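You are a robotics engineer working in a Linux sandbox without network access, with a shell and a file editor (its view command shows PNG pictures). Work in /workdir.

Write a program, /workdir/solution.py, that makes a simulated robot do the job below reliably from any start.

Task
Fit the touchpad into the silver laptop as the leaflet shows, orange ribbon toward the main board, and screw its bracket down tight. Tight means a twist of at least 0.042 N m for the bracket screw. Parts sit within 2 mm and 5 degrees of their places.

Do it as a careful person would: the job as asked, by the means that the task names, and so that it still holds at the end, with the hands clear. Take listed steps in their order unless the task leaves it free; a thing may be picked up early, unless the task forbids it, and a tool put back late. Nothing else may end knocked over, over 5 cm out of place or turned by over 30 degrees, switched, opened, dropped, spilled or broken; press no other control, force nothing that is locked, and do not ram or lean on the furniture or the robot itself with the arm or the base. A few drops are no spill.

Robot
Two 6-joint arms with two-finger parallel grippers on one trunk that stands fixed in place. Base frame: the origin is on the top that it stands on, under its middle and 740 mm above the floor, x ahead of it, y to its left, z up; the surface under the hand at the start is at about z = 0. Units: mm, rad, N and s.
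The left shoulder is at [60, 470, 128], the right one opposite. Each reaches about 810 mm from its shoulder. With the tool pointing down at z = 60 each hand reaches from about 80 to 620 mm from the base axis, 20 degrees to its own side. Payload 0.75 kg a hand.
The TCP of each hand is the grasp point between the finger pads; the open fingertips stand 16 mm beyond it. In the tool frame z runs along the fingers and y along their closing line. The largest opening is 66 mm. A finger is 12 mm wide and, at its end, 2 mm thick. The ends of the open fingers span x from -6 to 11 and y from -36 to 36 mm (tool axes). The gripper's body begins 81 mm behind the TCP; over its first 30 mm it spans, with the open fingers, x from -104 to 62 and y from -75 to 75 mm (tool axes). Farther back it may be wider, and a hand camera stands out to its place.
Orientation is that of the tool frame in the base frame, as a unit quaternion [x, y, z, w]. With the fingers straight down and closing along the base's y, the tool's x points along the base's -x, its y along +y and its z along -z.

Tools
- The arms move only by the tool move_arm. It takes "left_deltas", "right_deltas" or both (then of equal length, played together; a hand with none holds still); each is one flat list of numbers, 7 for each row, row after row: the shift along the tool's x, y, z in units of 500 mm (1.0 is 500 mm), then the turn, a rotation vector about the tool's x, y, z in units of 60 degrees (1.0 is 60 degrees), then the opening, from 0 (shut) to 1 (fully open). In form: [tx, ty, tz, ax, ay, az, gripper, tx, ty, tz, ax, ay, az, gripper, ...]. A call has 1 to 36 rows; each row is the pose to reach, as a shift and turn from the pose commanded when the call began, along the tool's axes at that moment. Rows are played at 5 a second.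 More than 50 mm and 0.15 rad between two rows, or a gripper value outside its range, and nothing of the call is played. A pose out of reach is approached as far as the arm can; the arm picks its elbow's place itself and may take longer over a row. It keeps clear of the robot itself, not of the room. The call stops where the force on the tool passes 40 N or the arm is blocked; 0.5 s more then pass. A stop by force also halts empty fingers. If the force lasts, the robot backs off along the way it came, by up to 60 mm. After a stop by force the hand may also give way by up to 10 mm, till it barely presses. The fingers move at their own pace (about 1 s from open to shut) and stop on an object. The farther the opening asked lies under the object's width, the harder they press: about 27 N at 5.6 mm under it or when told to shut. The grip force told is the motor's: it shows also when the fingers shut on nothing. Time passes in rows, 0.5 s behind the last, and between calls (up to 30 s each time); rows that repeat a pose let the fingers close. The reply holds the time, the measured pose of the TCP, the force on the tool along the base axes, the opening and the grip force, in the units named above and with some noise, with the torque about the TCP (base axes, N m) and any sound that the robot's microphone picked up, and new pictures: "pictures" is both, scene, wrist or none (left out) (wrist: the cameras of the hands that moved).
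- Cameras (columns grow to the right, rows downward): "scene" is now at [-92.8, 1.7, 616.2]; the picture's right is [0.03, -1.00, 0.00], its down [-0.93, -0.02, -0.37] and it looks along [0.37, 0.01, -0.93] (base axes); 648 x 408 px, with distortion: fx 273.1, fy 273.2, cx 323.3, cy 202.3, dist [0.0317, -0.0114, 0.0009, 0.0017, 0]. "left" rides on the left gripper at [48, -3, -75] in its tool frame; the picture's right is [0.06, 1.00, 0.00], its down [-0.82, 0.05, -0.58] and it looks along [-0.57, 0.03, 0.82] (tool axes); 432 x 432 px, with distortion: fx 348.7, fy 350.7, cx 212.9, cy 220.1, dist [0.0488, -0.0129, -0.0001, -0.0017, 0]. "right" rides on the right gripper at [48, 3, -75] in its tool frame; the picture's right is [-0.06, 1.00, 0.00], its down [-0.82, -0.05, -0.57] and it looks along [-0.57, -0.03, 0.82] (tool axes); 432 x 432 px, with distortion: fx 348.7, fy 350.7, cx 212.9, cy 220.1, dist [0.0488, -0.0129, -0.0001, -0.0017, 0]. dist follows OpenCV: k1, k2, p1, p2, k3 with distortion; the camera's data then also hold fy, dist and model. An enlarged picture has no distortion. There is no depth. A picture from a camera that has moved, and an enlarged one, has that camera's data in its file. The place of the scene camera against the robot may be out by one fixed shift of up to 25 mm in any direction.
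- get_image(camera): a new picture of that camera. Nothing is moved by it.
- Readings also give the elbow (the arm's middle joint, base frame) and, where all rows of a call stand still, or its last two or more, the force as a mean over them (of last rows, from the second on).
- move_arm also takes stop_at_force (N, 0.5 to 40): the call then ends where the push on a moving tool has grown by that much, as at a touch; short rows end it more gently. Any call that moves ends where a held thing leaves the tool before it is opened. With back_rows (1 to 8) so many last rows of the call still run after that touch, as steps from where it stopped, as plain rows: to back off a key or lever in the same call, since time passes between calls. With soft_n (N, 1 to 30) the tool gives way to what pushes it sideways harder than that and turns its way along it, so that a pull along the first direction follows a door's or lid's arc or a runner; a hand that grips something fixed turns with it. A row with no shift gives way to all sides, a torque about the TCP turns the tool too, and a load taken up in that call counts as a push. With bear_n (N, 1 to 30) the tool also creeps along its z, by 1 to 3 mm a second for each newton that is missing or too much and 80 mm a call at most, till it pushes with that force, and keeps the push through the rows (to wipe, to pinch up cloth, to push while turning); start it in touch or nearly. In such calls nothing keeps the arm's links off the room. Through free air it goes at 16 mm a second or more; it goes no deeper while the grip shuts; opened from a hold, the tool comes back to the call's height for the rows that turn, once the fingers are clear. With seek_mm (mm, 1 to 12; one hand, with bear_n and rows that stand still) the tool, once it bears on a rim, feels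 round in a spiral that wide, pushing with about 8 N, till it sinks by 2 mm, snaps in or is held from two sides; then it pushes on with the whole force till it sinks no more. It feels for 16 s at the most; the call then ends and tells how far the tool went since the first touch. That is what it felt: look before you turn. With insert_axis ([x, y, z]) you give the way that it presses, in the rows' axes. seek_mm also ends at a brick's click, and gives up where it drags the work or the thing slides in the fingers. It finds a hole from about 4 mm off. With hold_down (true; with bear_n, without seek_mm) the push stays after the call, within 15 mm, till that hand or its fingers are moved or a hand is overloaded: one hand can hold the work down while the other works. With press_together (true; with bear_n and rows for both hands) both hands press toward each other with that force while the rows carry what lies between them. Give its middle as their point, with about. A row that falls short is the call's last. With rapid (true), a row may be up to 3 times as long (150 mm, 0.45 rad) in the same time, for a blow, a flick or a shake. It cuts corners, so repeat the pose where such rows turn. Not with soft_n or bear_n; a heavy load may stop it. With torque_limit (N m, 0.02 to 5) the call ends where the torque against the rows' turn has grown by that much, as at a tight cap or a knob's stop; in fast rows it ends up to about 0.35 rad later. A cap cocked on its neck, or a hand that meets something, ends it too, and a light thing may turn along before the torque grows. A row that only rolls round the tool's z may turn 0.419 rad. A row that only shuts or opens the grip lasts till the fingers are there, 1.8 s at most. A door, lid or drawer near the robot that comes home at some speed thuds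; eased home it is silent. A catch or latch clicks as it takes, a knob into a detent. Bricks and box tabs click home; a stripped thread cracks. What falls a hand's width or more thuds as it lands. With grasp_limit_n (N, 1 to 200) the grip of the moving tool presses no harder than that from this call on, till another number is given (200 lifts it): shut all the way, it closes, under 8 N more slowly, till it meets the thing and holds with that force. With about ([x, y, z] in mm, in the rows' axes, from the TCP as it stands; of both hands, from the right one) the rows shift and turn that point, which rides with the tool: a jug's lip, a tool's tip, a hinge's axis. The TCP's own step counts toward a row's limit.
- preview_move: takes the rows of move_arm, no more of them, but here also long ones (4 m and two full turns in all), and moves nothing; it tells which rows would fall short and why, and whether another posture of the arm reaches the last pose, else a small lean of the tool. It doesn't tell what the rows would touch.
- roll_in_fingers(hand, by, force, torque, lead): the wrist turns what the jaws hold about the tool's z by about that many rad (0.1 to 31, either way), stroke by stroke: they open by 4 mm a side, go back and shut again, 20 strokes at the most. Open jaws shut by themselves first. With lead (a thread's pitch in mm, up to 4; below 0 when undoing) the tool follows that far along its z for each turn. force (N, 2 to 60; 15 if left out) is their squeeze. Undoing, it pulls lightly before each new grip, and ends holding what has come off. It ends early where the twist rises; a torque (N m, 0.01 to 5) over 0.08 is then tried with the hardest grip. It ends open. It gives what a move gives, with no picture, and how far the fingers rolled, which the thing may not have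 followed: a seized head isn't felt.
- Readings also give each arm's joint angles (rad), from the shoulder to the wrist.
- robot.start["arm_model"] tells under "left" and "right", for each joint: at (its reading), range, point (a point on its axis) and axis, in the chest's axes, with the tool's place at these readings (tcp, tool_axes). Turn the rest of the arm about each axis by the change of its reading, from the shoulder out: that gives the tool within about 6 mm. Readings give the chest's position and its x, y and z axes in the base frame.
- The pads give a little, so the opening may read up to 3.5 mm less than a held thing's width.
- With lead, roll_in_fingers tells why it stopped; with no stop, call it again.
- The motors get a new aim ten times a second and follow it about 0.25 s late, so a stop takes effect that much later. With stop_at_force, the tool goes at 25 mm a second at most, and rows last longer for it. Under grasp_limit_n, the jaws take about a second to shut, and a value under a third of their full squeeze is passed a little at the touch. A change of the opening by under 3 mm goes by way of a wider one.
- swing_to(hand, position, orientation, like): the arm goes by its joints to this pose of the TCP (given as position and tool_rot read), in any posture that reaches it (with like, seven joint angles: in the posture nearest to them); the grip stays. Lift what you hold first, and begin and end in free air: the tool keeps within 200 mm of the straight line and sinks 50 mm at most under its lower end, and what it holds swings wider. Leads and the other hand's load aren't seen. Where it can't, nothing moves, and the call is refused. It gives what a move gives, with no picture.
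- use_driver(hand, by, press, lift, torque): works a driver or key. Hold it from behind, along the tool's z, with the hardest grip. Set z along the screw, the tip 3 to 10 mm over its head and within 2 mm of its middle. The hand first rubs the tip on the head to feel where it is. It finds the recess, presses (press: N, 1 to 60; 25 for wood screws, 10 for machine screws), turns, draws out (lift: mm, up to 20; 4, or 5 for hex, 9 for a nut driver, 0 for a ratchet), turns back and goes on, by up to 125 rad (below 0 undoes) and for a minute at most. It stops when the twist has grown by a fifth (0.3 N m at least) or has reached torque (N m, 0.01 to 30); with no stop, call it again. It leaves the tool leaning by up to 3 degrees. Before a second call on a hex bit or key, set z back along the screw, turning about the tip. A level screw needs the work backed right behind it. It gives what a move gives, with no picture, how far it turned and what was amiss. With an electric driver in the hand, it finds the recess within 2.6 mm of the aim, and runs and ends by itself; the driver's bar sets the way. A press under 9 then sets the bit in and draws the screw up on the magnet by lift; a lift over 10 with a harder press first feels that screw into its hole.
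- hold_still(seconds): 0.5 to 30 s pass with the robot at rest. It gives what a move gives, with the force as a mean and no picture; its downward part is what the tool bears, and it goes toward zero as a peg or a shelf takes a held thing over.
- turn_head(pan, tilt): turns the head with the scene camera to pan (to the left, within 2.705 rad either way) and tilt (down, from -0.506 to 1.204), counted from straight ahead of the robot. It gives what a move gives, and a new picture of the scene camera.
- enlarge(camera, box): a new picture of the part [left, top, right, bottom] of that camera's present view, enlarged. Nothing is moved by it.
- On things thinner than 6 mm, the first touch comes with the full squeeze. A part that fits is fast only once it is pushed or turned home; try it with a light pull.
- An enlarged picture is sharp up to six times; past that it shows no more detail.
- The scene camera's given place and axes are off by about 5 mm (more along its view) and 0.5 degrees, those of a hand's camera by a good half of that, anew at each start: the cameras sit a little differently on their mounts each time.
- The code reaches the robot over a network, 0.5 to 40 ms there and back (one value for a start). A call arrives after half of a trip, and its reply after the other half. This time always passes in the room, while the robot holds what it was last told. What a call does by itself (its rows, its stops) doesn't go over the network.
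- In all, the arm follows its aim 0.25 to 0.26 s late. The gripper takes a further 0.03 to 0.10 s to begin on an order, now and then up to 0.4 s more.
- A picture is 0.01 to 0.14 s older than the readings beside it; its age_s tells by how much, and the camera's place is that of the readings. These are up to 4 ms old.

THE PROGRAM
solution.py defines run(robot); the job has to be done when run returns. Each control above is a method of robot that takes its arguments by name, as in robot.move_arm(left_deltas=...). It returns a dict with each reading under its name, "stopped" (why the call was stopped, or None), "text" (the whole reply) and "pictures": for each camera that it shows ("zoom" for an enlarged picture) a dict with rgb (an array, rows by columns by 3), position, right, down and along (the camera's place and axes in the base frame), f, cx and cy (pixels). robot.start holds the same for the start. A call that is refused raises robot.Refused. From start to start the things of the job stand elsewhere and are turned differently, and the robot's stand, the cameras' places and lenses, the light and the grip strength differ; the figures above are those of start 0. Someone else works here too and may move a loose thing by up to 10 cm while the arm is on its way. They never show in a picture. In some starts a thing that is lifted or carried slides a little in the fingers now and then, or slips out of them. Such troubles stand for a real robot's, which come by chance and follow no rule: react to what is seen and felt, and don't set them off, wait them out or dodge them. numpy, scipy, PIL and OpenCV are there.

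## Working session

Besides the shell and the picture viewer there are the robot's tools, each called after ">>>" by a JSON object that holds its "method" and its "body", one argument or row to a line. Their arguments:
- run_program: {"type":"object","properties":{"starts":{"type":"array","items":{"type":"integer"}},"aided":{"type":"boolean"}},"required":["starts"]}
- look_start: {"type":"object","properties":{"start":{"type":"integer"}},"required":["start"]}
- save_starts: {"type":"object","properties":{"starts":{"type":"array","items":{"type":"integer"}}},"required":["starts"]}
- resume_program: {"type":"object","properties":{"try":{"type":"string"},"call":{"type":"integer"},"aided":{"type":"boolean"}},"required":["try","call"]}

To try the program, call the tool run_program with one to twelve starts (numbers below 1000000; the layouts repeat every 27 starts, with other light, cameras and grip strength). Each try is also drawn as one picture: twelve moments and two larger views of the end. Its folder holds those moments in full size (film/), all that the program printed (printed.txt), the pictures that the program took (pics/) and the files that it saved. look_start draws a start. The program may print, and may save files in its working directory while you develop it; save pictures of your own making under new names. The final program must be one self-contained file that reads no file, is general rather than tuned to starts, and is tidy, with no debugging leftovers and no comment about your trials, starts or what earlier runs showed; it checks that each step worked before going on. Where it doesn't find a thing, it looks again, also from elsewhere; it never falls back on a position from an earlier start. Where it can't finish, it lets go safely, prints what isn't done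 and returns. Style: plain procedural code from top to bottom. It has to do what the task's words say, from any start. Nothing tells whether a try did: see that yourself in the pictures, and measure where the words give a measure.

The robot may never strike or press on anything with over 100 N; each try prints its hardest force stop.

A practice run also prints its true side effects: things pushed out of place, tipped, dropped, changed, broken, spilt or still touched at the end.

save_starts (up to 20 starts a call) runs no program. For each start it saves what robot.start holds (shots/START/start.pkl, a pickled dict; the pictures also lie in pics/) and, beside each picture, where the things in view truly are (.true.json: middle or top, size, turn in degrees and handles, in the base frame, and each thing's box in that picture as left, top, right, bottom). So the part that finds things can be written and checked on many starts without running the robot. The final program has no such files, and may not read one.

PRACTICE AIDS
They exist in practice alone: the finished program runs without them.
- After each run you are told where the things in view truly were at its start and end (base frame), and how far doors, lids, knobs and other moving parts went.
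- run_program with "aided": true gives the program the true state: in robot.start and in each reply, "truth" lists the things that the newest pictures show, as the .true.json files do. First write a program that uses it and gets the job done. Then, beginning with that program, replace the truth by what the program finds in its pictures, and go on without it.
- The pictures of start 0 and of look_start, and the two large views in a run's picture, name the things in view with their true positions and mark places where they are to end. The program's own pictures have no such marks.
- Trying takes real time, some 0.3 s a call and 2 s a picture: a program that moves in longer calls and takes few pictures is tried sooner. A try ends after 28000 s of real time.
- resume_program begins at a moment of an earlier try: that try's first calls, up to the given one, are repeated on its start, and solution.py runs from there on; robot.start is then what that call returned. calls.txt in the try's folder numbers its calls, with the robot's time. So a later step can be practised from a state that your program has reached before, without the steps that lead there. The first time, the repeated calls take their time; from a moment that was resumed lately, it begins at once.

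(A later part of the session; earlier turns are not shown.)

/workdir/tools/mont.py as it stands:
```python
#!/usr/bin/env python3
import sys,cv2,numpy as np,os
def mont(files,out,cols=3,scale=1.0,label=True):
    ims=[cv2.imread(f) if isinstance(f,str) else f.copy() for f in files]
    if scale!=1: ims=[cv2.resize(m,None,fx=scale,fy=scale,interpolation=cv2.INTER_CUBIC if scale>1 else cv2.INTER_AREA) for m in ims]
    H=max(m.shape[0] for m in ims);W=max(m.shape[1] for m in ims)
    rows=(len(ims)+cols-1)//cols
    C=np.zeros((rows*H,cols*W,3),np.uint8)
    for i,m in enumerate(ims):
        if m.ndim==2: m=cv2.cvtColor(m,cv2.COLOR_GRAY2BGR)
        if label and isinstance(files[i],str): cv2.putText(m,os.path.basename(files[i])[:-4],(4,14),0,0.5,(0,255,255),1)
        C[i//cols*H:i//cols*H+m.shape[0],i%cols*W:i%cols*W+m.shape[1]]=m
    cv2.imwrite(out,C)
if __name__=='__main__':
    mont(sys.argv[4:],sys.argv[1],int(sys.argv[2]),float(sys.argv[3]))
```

>>> {"method": "run_program", "body": {
  "starts": [0,3,9,2],
  "aided": true
}}

```text
start 0: the program ran to its end; ended at 110 s after 142 calls; force stops 0; side effects: none; picture: runs/007_start0/film.png
truly, at the start (base frame, mm): green touchpad middle [277.0, 342.0, 14.0], turned -103.0 degrees; touchpad bracket middle [190.0, 367.0, 16.0], turned -108.0 degrees; leaflet middle [497.0, 49.0, 133.0], turned -97.0 degrees; small screwdriver middle [325.0, -286.0, 76.0], turned -85.0 degrees; silver laptop middle [208.0, 30.0, 10.0], turned -90.0 degrees; screwdriver stand middle [324.0, -285.0, 23.0], turned -85.0 degrees; parts board middle [234.0, 354.0, 6.0], turned -106.0 degrees; duct tape middle [530.0, -390.0, 24.0], turned -90.0 degrees; screw rack middle [14.0, -237.0, 7.0], turned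 -77.0 degrees; mug middle [520.0, 430.0, 48.0], turned 60.0 degrees
truly, at the end (base frame, mm): green touchpad middle [277.0, 342.0, 14.0], turned -103.0 degrees; touchpad bracket middle [190.0, 367.0, 16.0], turned -108.0 degrees; bracket screw middle [3.0, -190.0, 14.0], turned -77.0 degrees; bracket screw middle [10.0, -221.0, 14.0], turned -77.0 degrees; bracket screw middle [18.0, -253.0, 14.0], turned -77.0 degrees; bracket screw middle [25.0, -284.0, 14.0], turned -77.0 degrees; screw rack middle [14.0, -237.0, 7.0], turned -77.0 degrees; parts board middle [234.0, 354.0, 6.0], turned -106.0 degrees; small screwdriver middle [325.0, -286.0, 76.0], turned -85.0 degrees; screwdriver stand middle [324.0, -285.0, 23.0], turned -85.0 degrees; silver laptop middle [208.0, 30.0, 10.0], turned -90.0 degrees; mug middle [520.0, 430.0, 48.0], turned 60.0 degrees; blue drive carton middle [250.0, -560.0, 9.0], turned -95.0 degrees; leaflet middle [497.0, 49.0, 133.0], turned -97.0 degrees; flat brown box left front ear middle [51.0, -696.0, 2.0], turned to -0.0 degrees (shut 90.0, open 0.0)
truly, parts that move: flat brown box left front ear turns from 90 (shut) to 0 (open) degrees: -0 at the start, -0 to -0 on the way, -0 at the end
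172.2271695137024

start 3: the program ran to its end; ended at 115 s after 142 calls; force stops 0; side effects: none; picture: runs/007_start3/film.png
truly, at the start (base frame, mm): green touchpad middle [266.0, 362.0, 14.0], turned -85.0 degrees; touchpad bracket middle [176.0, 359.0, 16.0], turned -90.0 degrees; small screwdriver middle [326.0, -292.0, 76.0], turned -93.0 degrees; screwdriver stand middle [326.0, -292.0, 23.0], turned -93.0 degrees; leaflet middle [496.0, -5.0, 133.0], turned -94.0 degrees; duct tape middle [530.0, -390.0, 24.0], turned -90.0 degrees; silver laptop middle [208.0, 30.0, 10.0], turned -90.0 degrees; blue drive carton middle [250.0, -560.0, 9.0], turned -95.0 degrees; screw rack middle [87.0, -260.0, 7.0], turned -62.0 degrees; parts board middle [221.0, 361.0, 6.0], turned -88.0 degrees; mug middle [520.0, 430.0, 48.0], turned 60.0 degrees; green memory carton middle [110.0, -570.0, 9.0], turned -86.0 degrees
truly, at the end (base frame, mm): green touchpad middle [266.0, 362.0, 14.0], turned -85.0 degrees; touchpad bracket middle [176.0, 359.0, 16.0], turned -90.0 degrees; bracket screw middle [65.0, -217.0, 14.0], turned -62.0 degrees; bracket screw middle [80.0, -246.0, 14.0], turned -62.0 degrees; bracket screw middle [95.0, -274.0, 14.0], turned -62.0 degrees; bracket screw middle [109.0, -302.0, 14.0], turned -62.0 degrees; screw rack middle [87.0, -260.0, 7.0], turned -62.0 degrees; screwdriver stand middle [326.0, -292.0, 23.0], turned -93.0 degrees; small screwdriver middle [326.0, -292.0, 76.0], turned -93.0 degrees; parts board middle [221.0, 361.0, 6.0], turned -88.0 degrees; green memory carton middle [110.0, -570.0, 9.0], turned -86.0 degrees; blue drive carton middle [250.0, -560.0, 9.0], turned -95.0 degrees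; silver laptop middle [208.0, 30.0, 10.0], turned -90.0 degrees; mug middle [520.0, 430.0, 48.0], turned 60.0 degrees; flat brown box left front ear middle [51.0, -696.0, 2.0], turned to -0.0 degrees (shut 90.0, open 0.0); duct tape middle [530.0, -390.0, 24.0], turned -90.0 degrees
truly, parts that move: flat brown box left side turns from 90 (shut) to 0 (open) degrees: 0 at the start, 0 to 0 on the way, 0 at the end; flat brown box left front ear turns from 90 (shut) to 0 (open) degrees: -0 at the start, -0 to -0 on the way, -0 at the end; flat brown box left back ear turns from 90 (shut) to 0 (open) degrees: 0 at the start, 0 to 0 on the way, 0 at the end
175.21913194656372

start 9: the program ran to its end; ended at 114 s after 142 calls; force stops 0; side effects: none; picture: runs/007_start9/film.png
truly, at the start (base frame, mm): green touchpad middle [321.0, 299.0, 14.0], turned -97.0 degrees; touchpad bracket middle [232.0, 314.0, 16.0], turned -102.0 degrees; small screwdriver middle [329.0, -265.0, 76.0], turned -128.0 degrees; screwdriver stand middle [329.0, -264.0, 23.0], turned -128.0 degrees; duct tape middle [530.0, -390.0, 24.0], turned -90.0 degrees; leaflet middle [522.0, 4.0, 133.0], turned -89.0 degrees; silver laptop middle [208.0, 30.0, 10.0], turned -90.0 degrees; parts board middle [276.0, 306.0, 6.0], turned -100.0 degrees; screw rack middle [135.0, -255.0, 7.0], turned -71.0 degrees; blue drive carton middle [250.0, -560.0, 9.0], turned -95.0 degrees; mug middle [520.0, 430.0, 48.0], turned 60.0 degrees; green memory carton middle [110.0, -570.0, 9.0], turned -86.0 degrees
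truly, at the end (base frame, mm): green touchpad middle [321.0, 299.0, 14.0], turned -97.0 degrees; touchpad bracket middle [232.0, 314.0, 16.0], turned -102.0 degrees; bracket screw middle [120.0, -210.0, 14.0], turned -71.0 degrees; bracket screw middle [130.0, -240.0, 14.0], turned -71.0 degrees; bracket screw middle [141.0, -270.0, 14.0], turned -71.0 degrees; bracket screw middle [151.0, -301.0, 14.0], turned -71.0 degrees; screw rack middle [135.0, -255.0, 7.0], turned -71.0 degrees; small screwdriver middle [329.0, -265.0, 76.0], turned -128.0 degrees; screwdriver stand middle [329.0, -264.0, 23.0], turned -128.0 degrees; parts board middle [276.0, 306.0, 6.0], turned -100.0 degrees; green memory carton middle [110.0, -570.0, 9.0], turned -86.0 degrees; blue drive carton middle [250.0, -560.0, 9.0], turned -95.0 degrees; silver laptop middle [208.0, 30.0, 10.0], turned -90.0 degrees; mug middle [520.0, 430.0, 48.0], turned 60.0 degrees; duct tape middle [530.0, -390.0, 24.0], turned -90.0 degrees; flat brown box left side middle [143.0, -696.0, 2.0], turned to 0.0 degrees (shut 90.0, open 0.0)
truly, parts that move: flat brown box left side turns from 90 (shut) to 0 (open) degrees: 0 at the start, 0 to 0 on the way, 0 at the end; flat brown box left back ear turns from 90 (shut) to 0 (open) degrees: 0 at the start, 0 to 0 on the way, 0 at the end; flat brown box left front ear turns from 90 (shut) to 0 (open) degrees: -0 at the start, -0 to -0 on the way, -0 at the end
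172.68211245536804

start 2: the program ran to its end; ended at 109 s after 142 calls; force stops 0; side effects: none; picture: runs/007_start2/film.png
truly, at the start (base frame, mm): green touchpad middle [273.0, 309.0, 14.0], turned -106.0 degrees; touchpad bracket middle [188.0, 338.0, 16.0], turned -111.0 degrees; small screwdriver middle [281.0, -270.0, 76.0], turned -116.0 degrees; leaflet middle [471.0, -24.0, 133.0], turned -97.0 degrees; silver laptop middle [208.0, 30.0, 10.0], turned -90.0 degrees; screwdriver stand middle [281.0, -269.0, 23.0], turned -116.0 degrees; parts board middle [231.0, 323.0, 6.0], turned -109.0 degrees; screw rack middle [44.0, -226.0, 7.0], turned -99.0 degrees; duct tape middle [530.0, -390.0, 24.0], turned -90.0 degrees; mug middle [520.0, 430.0, 48.0], turned 60.0 degrees
truly, at the end (base frame, mm): green touchpad middle [273.0, 309.0, 14.0], turned -106.0 degrees; touchpad bracket middle [188.0, 338.0, 16.0], turned -111.0 degrees; bracket screw middle [51.0, -179.0, 14.0], turned -99.0 degrees; bracket screw middle [46.0, -210.0, 14.0], turned -99.0 degrees; bracket screw middle [41.0, -242.0, 14.0], turned -99.0 degrees; bracket screw middle [36.0, -274.0, 14.0], turned -99.0 degrees; screw rack middle [44.0, -226.0, 7.0], turned -99.0 degrees; parts board middle [231.0, 323.0, 6.0], turned -109.0 degrees; small screwdriver middle [281.0, -270.0, 76.0], turned -116.0 degrees; screwdriver stand middle [281.0, -269.0, 23.0], turned -116.0 degrees; mug middle [520.0, 430.0, 48.0], turned 60.0 degrees; silver laptop middle [208.0, 30.0, 10.0], turned -90.0 degrees; blue drive carton middle [250.0, -560.0, 9.0], turned -95.0 degrees
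truly, parts that move: flat brown box left side turns from 90 (shut) to 0 (open) degrees: 0 at the start, 0 to 0 on the way, 0 at the end
168.34655022621155
```

```bash
ls /workdir/runs
```

```text
003_start4
004_start0
005_start0
006_start0
007_start0
007_start2
007_start3
007_start9
```

```bash
cd /workdir; cat > tools/lg.py <<'EOF'
import pickle,sys,os,glob,numpy as np,cv2
sys.path.insert(0,'/workdir/tools')
from mont import mont
from plot import plot
from scipy.spatial.transform import Rotation as Rot
np.set_printoptions(suppress=True,linewidth=200,precision=3)
def load(run):
    L=[]
    with open(f'/workdir/runs/{run}/log.pkl','rb') as f:
        while True:
            try: L.append(pickle.load(f))
            except Exception: break
    return L
def pics(L,tag=None,cam=None):
    out=[]
    for i,l in enumerate(L):
        if 'zoom' in l['pictures'] and (tag is None or l['tag']==tag) and (cam is None or l['what']=='zoom '+cam):
            p=dict(l['pictures']['zoom']); p['state']=l['state']; p['cam']=l['what'][5:]; p['i']=i; p['tag']=l['tag']; p['cmd']=l.get('cmd'); out.append(p)
    return out
def bgr(p): return np.ascontiguousarray(p['rgb'][:,:,::-1])
EOF
python3 -c "
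from tools.lg import *
ims=[]
for r in ('007_start0','007_start3','007_start9'):
    L=load(r)
    P=pics(L,'tips','right'); ims+=[bgr(p) for p in (P[1],P[2],P[5])]
    ims+=[bgr(pics(L,'screwzoom')[0])]
mont(ims,'/tmp/a.png',4)
ims=[]
for r in ('007_start3','007_start9'):
    L=load(r)
    ims+=[bgr(p) for n in ('green touchpad','touchpad bracket','screw rack') for p in pics(L,n)]
mont(ims,'/tmp/b.png',4,0.9)
"
```

```text
(no output)
```

View /tmp/a.png

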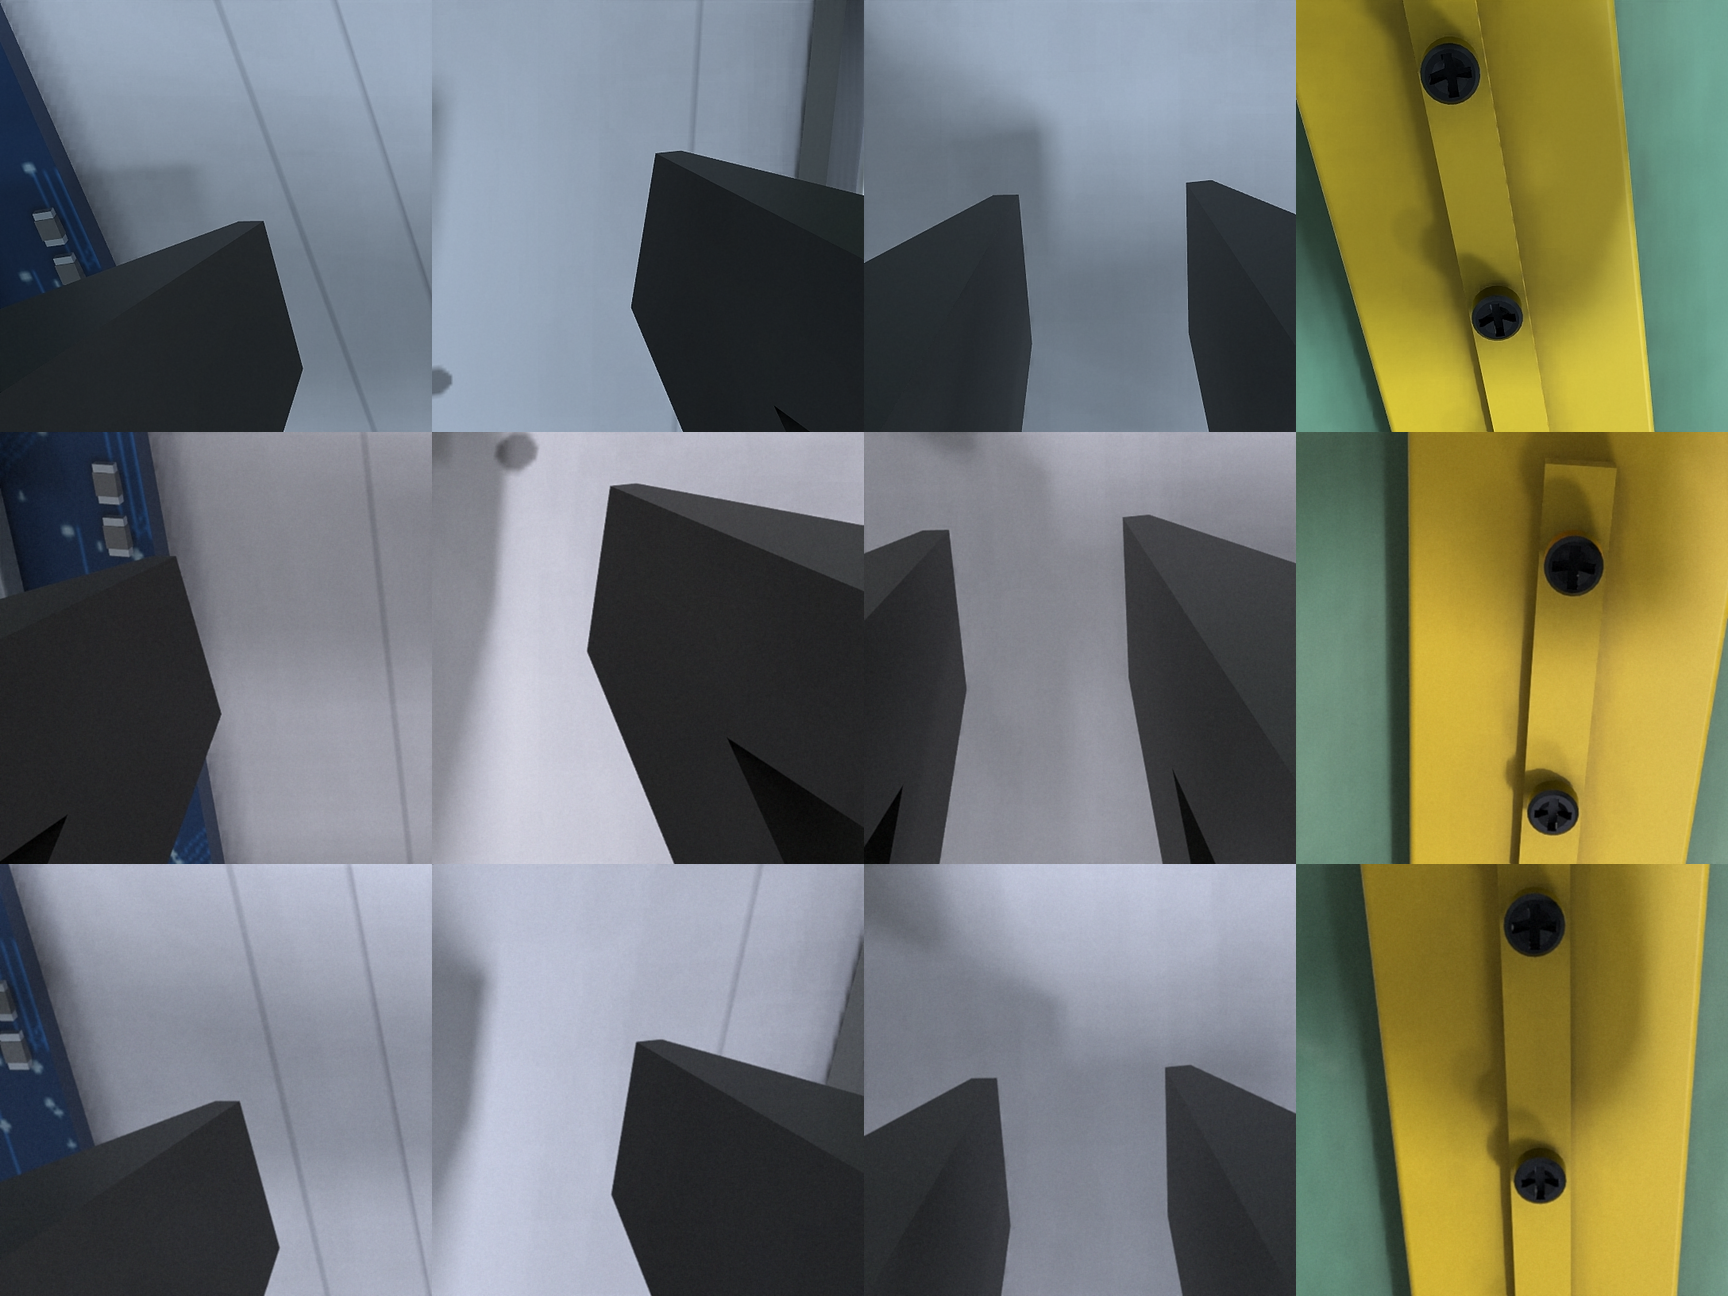

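View /tmp/b.png

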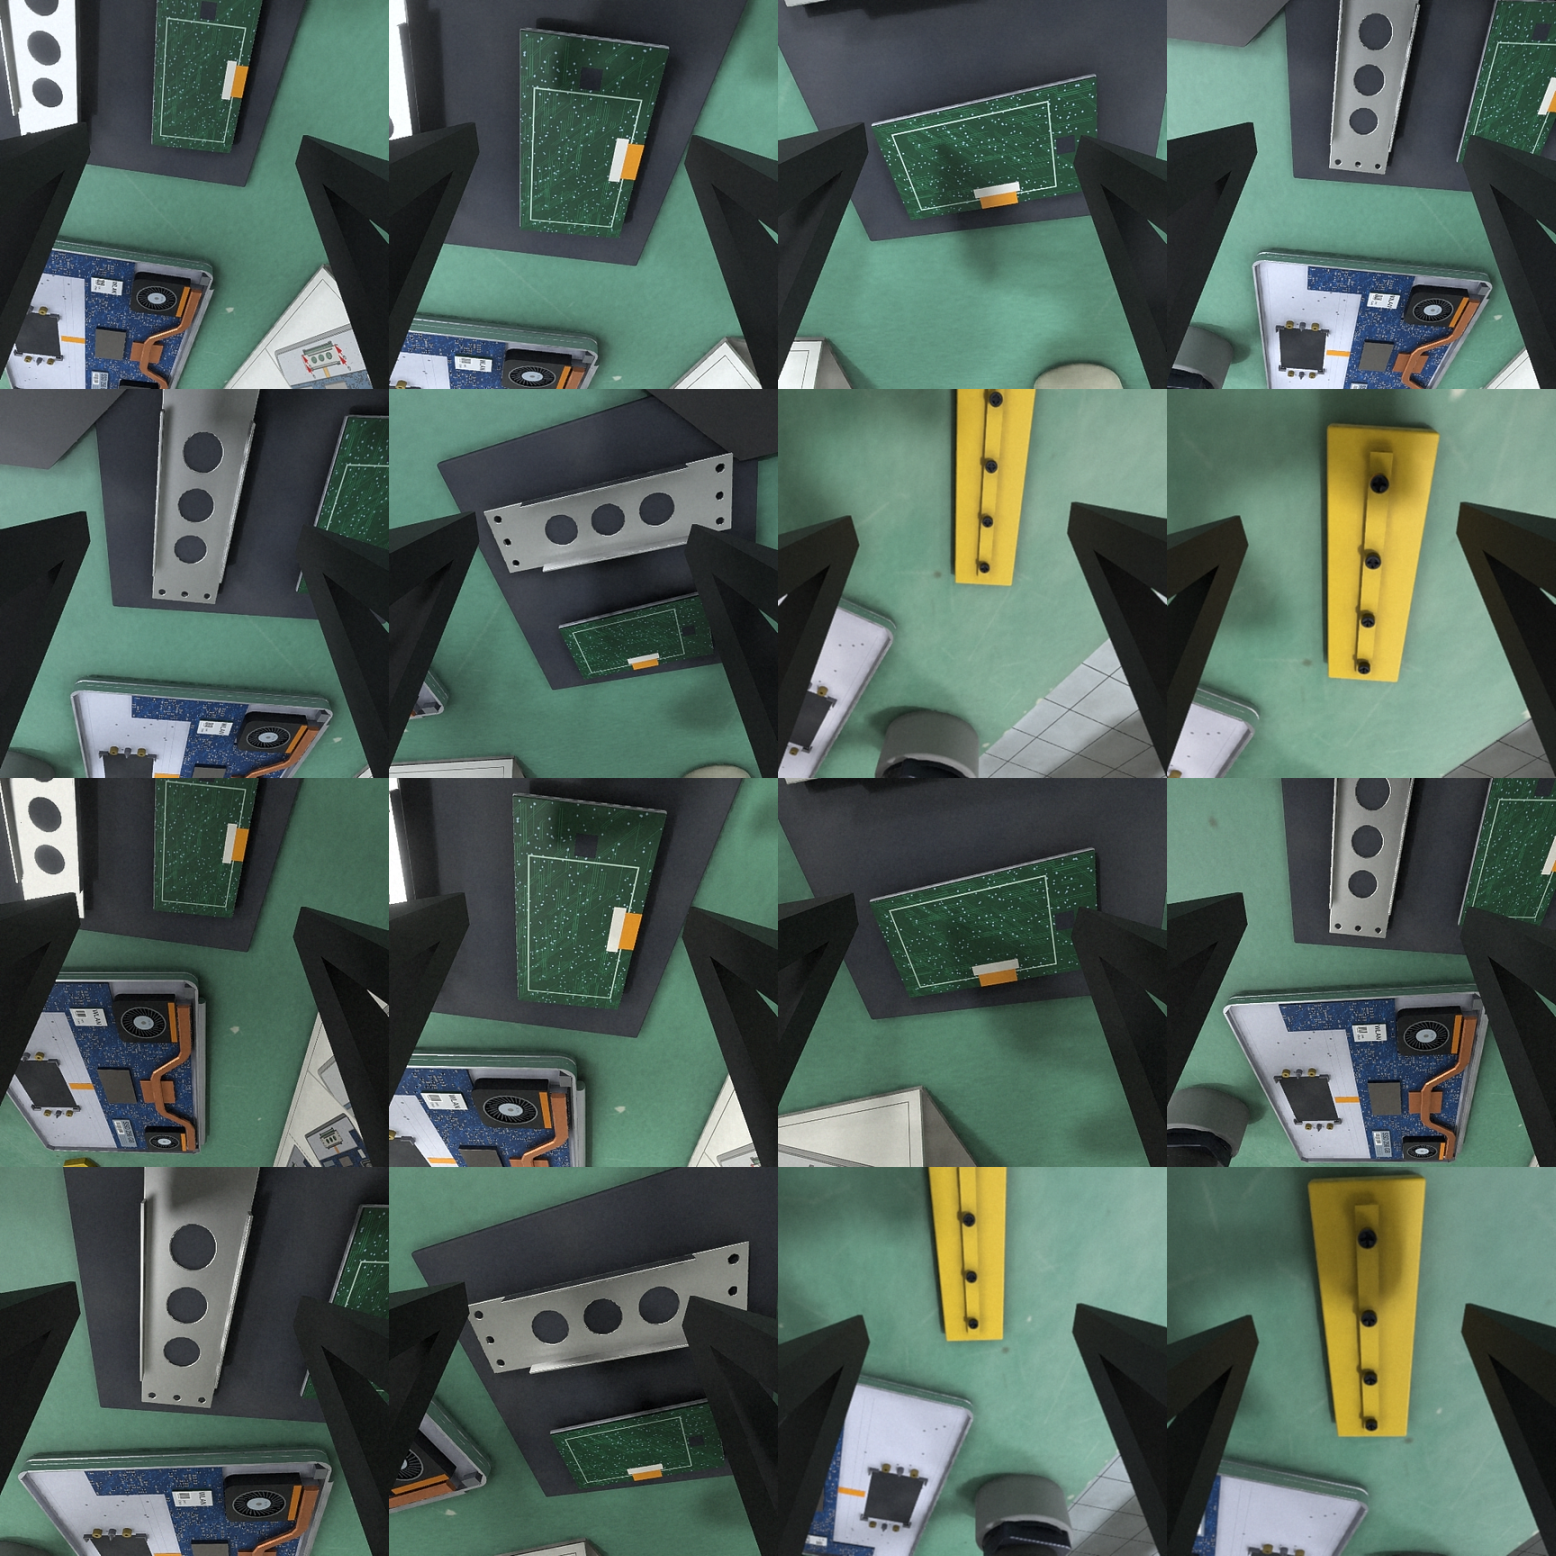

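```bash
cd /workdir; cat > /tmp/t.py <<'EOF'
from tools.lg import *
def rect(p,c,yaw,z,W,H,s):
    R=Rot.from_euler('z',yaw,degrees=True).as_matrix()
    x,y=np.meshgrid(np.arange(-W*s,W*s)/s,-np.arange(-H*s,H*s)/s)
    P=np.dstack([x,y,0*x])@R.T+[c[0],c[1],z]-p['position']
    d=P@p['along']
    im=cv2.remap(bgr(p),(p['cx']+p['f']*(P@p['right'])/d).astype('f4'),(p['cy']+p['f']*(P@p['down'])/d).astype('f4'),cv2.INTER_CUBIC)
    for a in range(-W//10*10,W,10):
        for b in range(-H//10*10,H,10):
            cv2.circle(im,(int((a+W)*s),int((H-b)*s)),2 if a==0 or b==0 else 1,(0,0,255),-1)
    return im
L=load('007_start2')
T={t['name']:t for t in L[1]['truth']}
ims=[rect(pics(L,'scene_seat')[0],[135,30],-90,2,80,55,5)]
for n,z in (('green touchpad',16),('touchpad bracket',13),('screw rack',10)):
    ims.append(rect(pics(L,'scene_'+n)[0],T[n]['centre'],T[n]['yaw'],z,80,55,5))
mont(ims,'/tmp/a.png',2)
cv2.imwrite('/tmp/b.png',rect(pics(L,'scene_lap')[0],[175,30],-90,2,180,100,4))
EOF
PYTHONPATH=. python3 /tmp/t.py
```

```text
Traceback (most recent call last):
  File "/tmp/t.py", line 1, in <module>
    from tools.lg import *
  File "/workdir/tools/lg.py", line 1, in <module>
    import pickle,sys,os,glob,numpy as np,cv2
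ModuleNotFoundError: No module named 'cv2'
```

View /tmp/a.png

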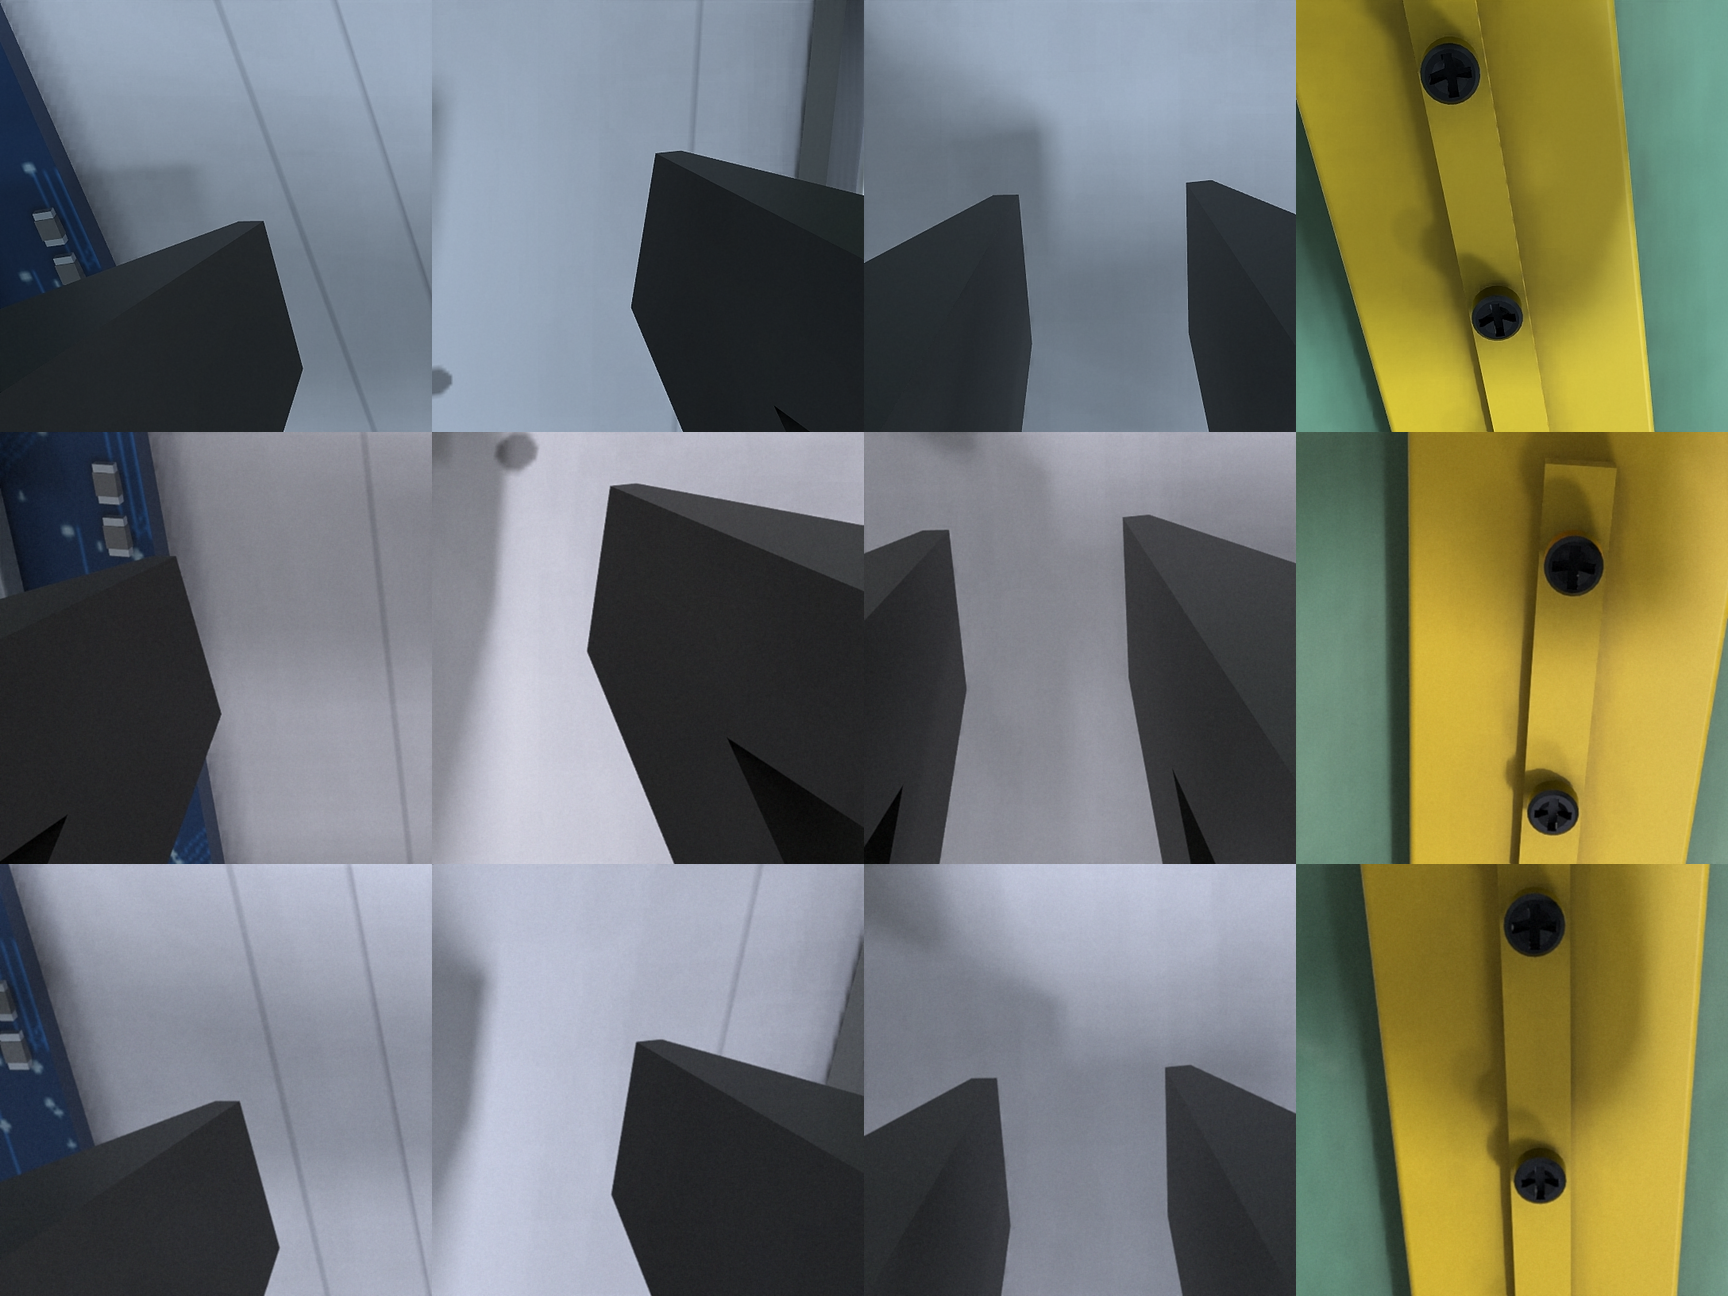

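View /tmp/b.png

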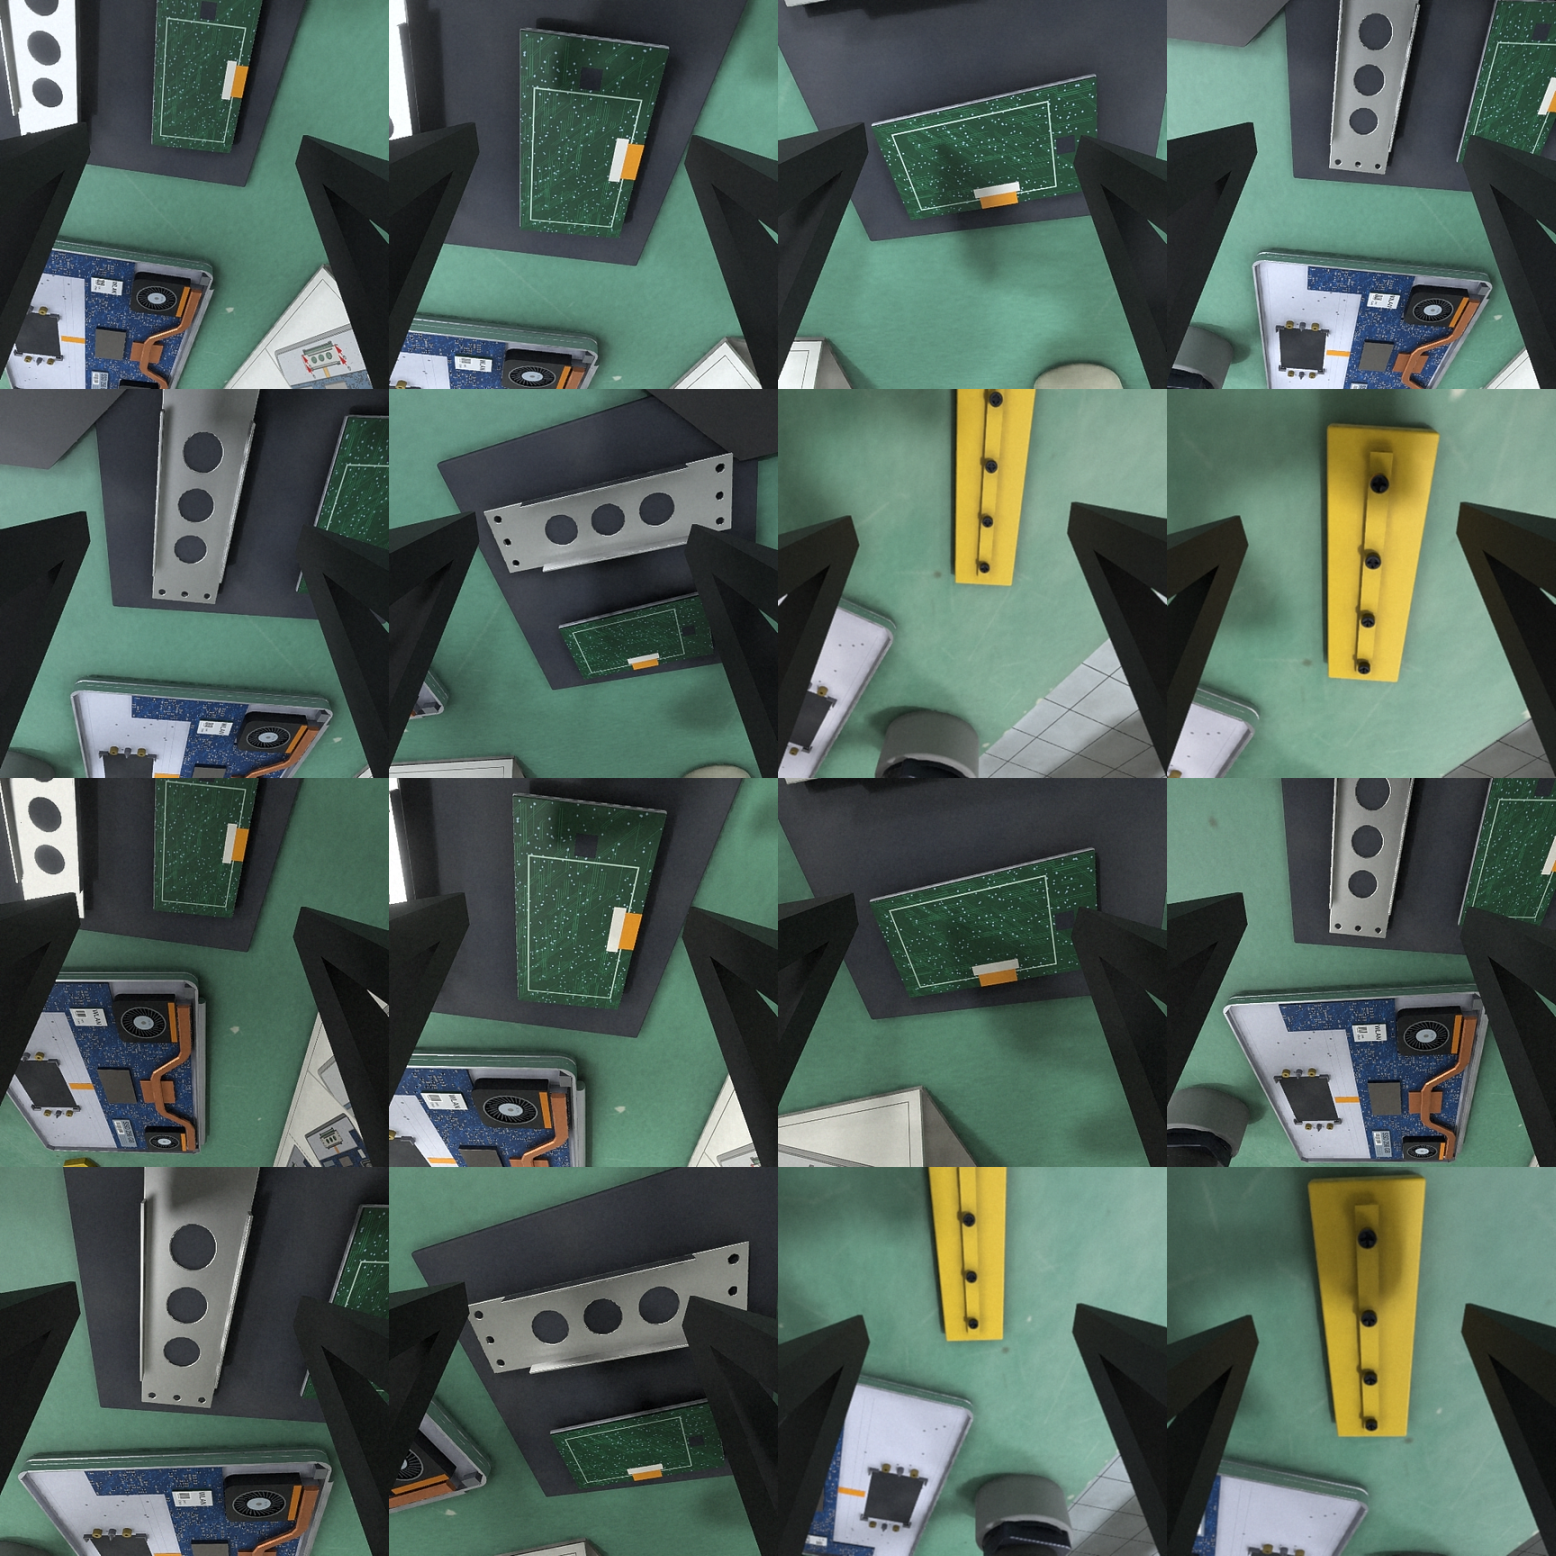

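```bash
cd /workdir; rm /tmp/a.png /tmp/b.png; python3 - < /tmp/t.py
```

```text
(no output)
```

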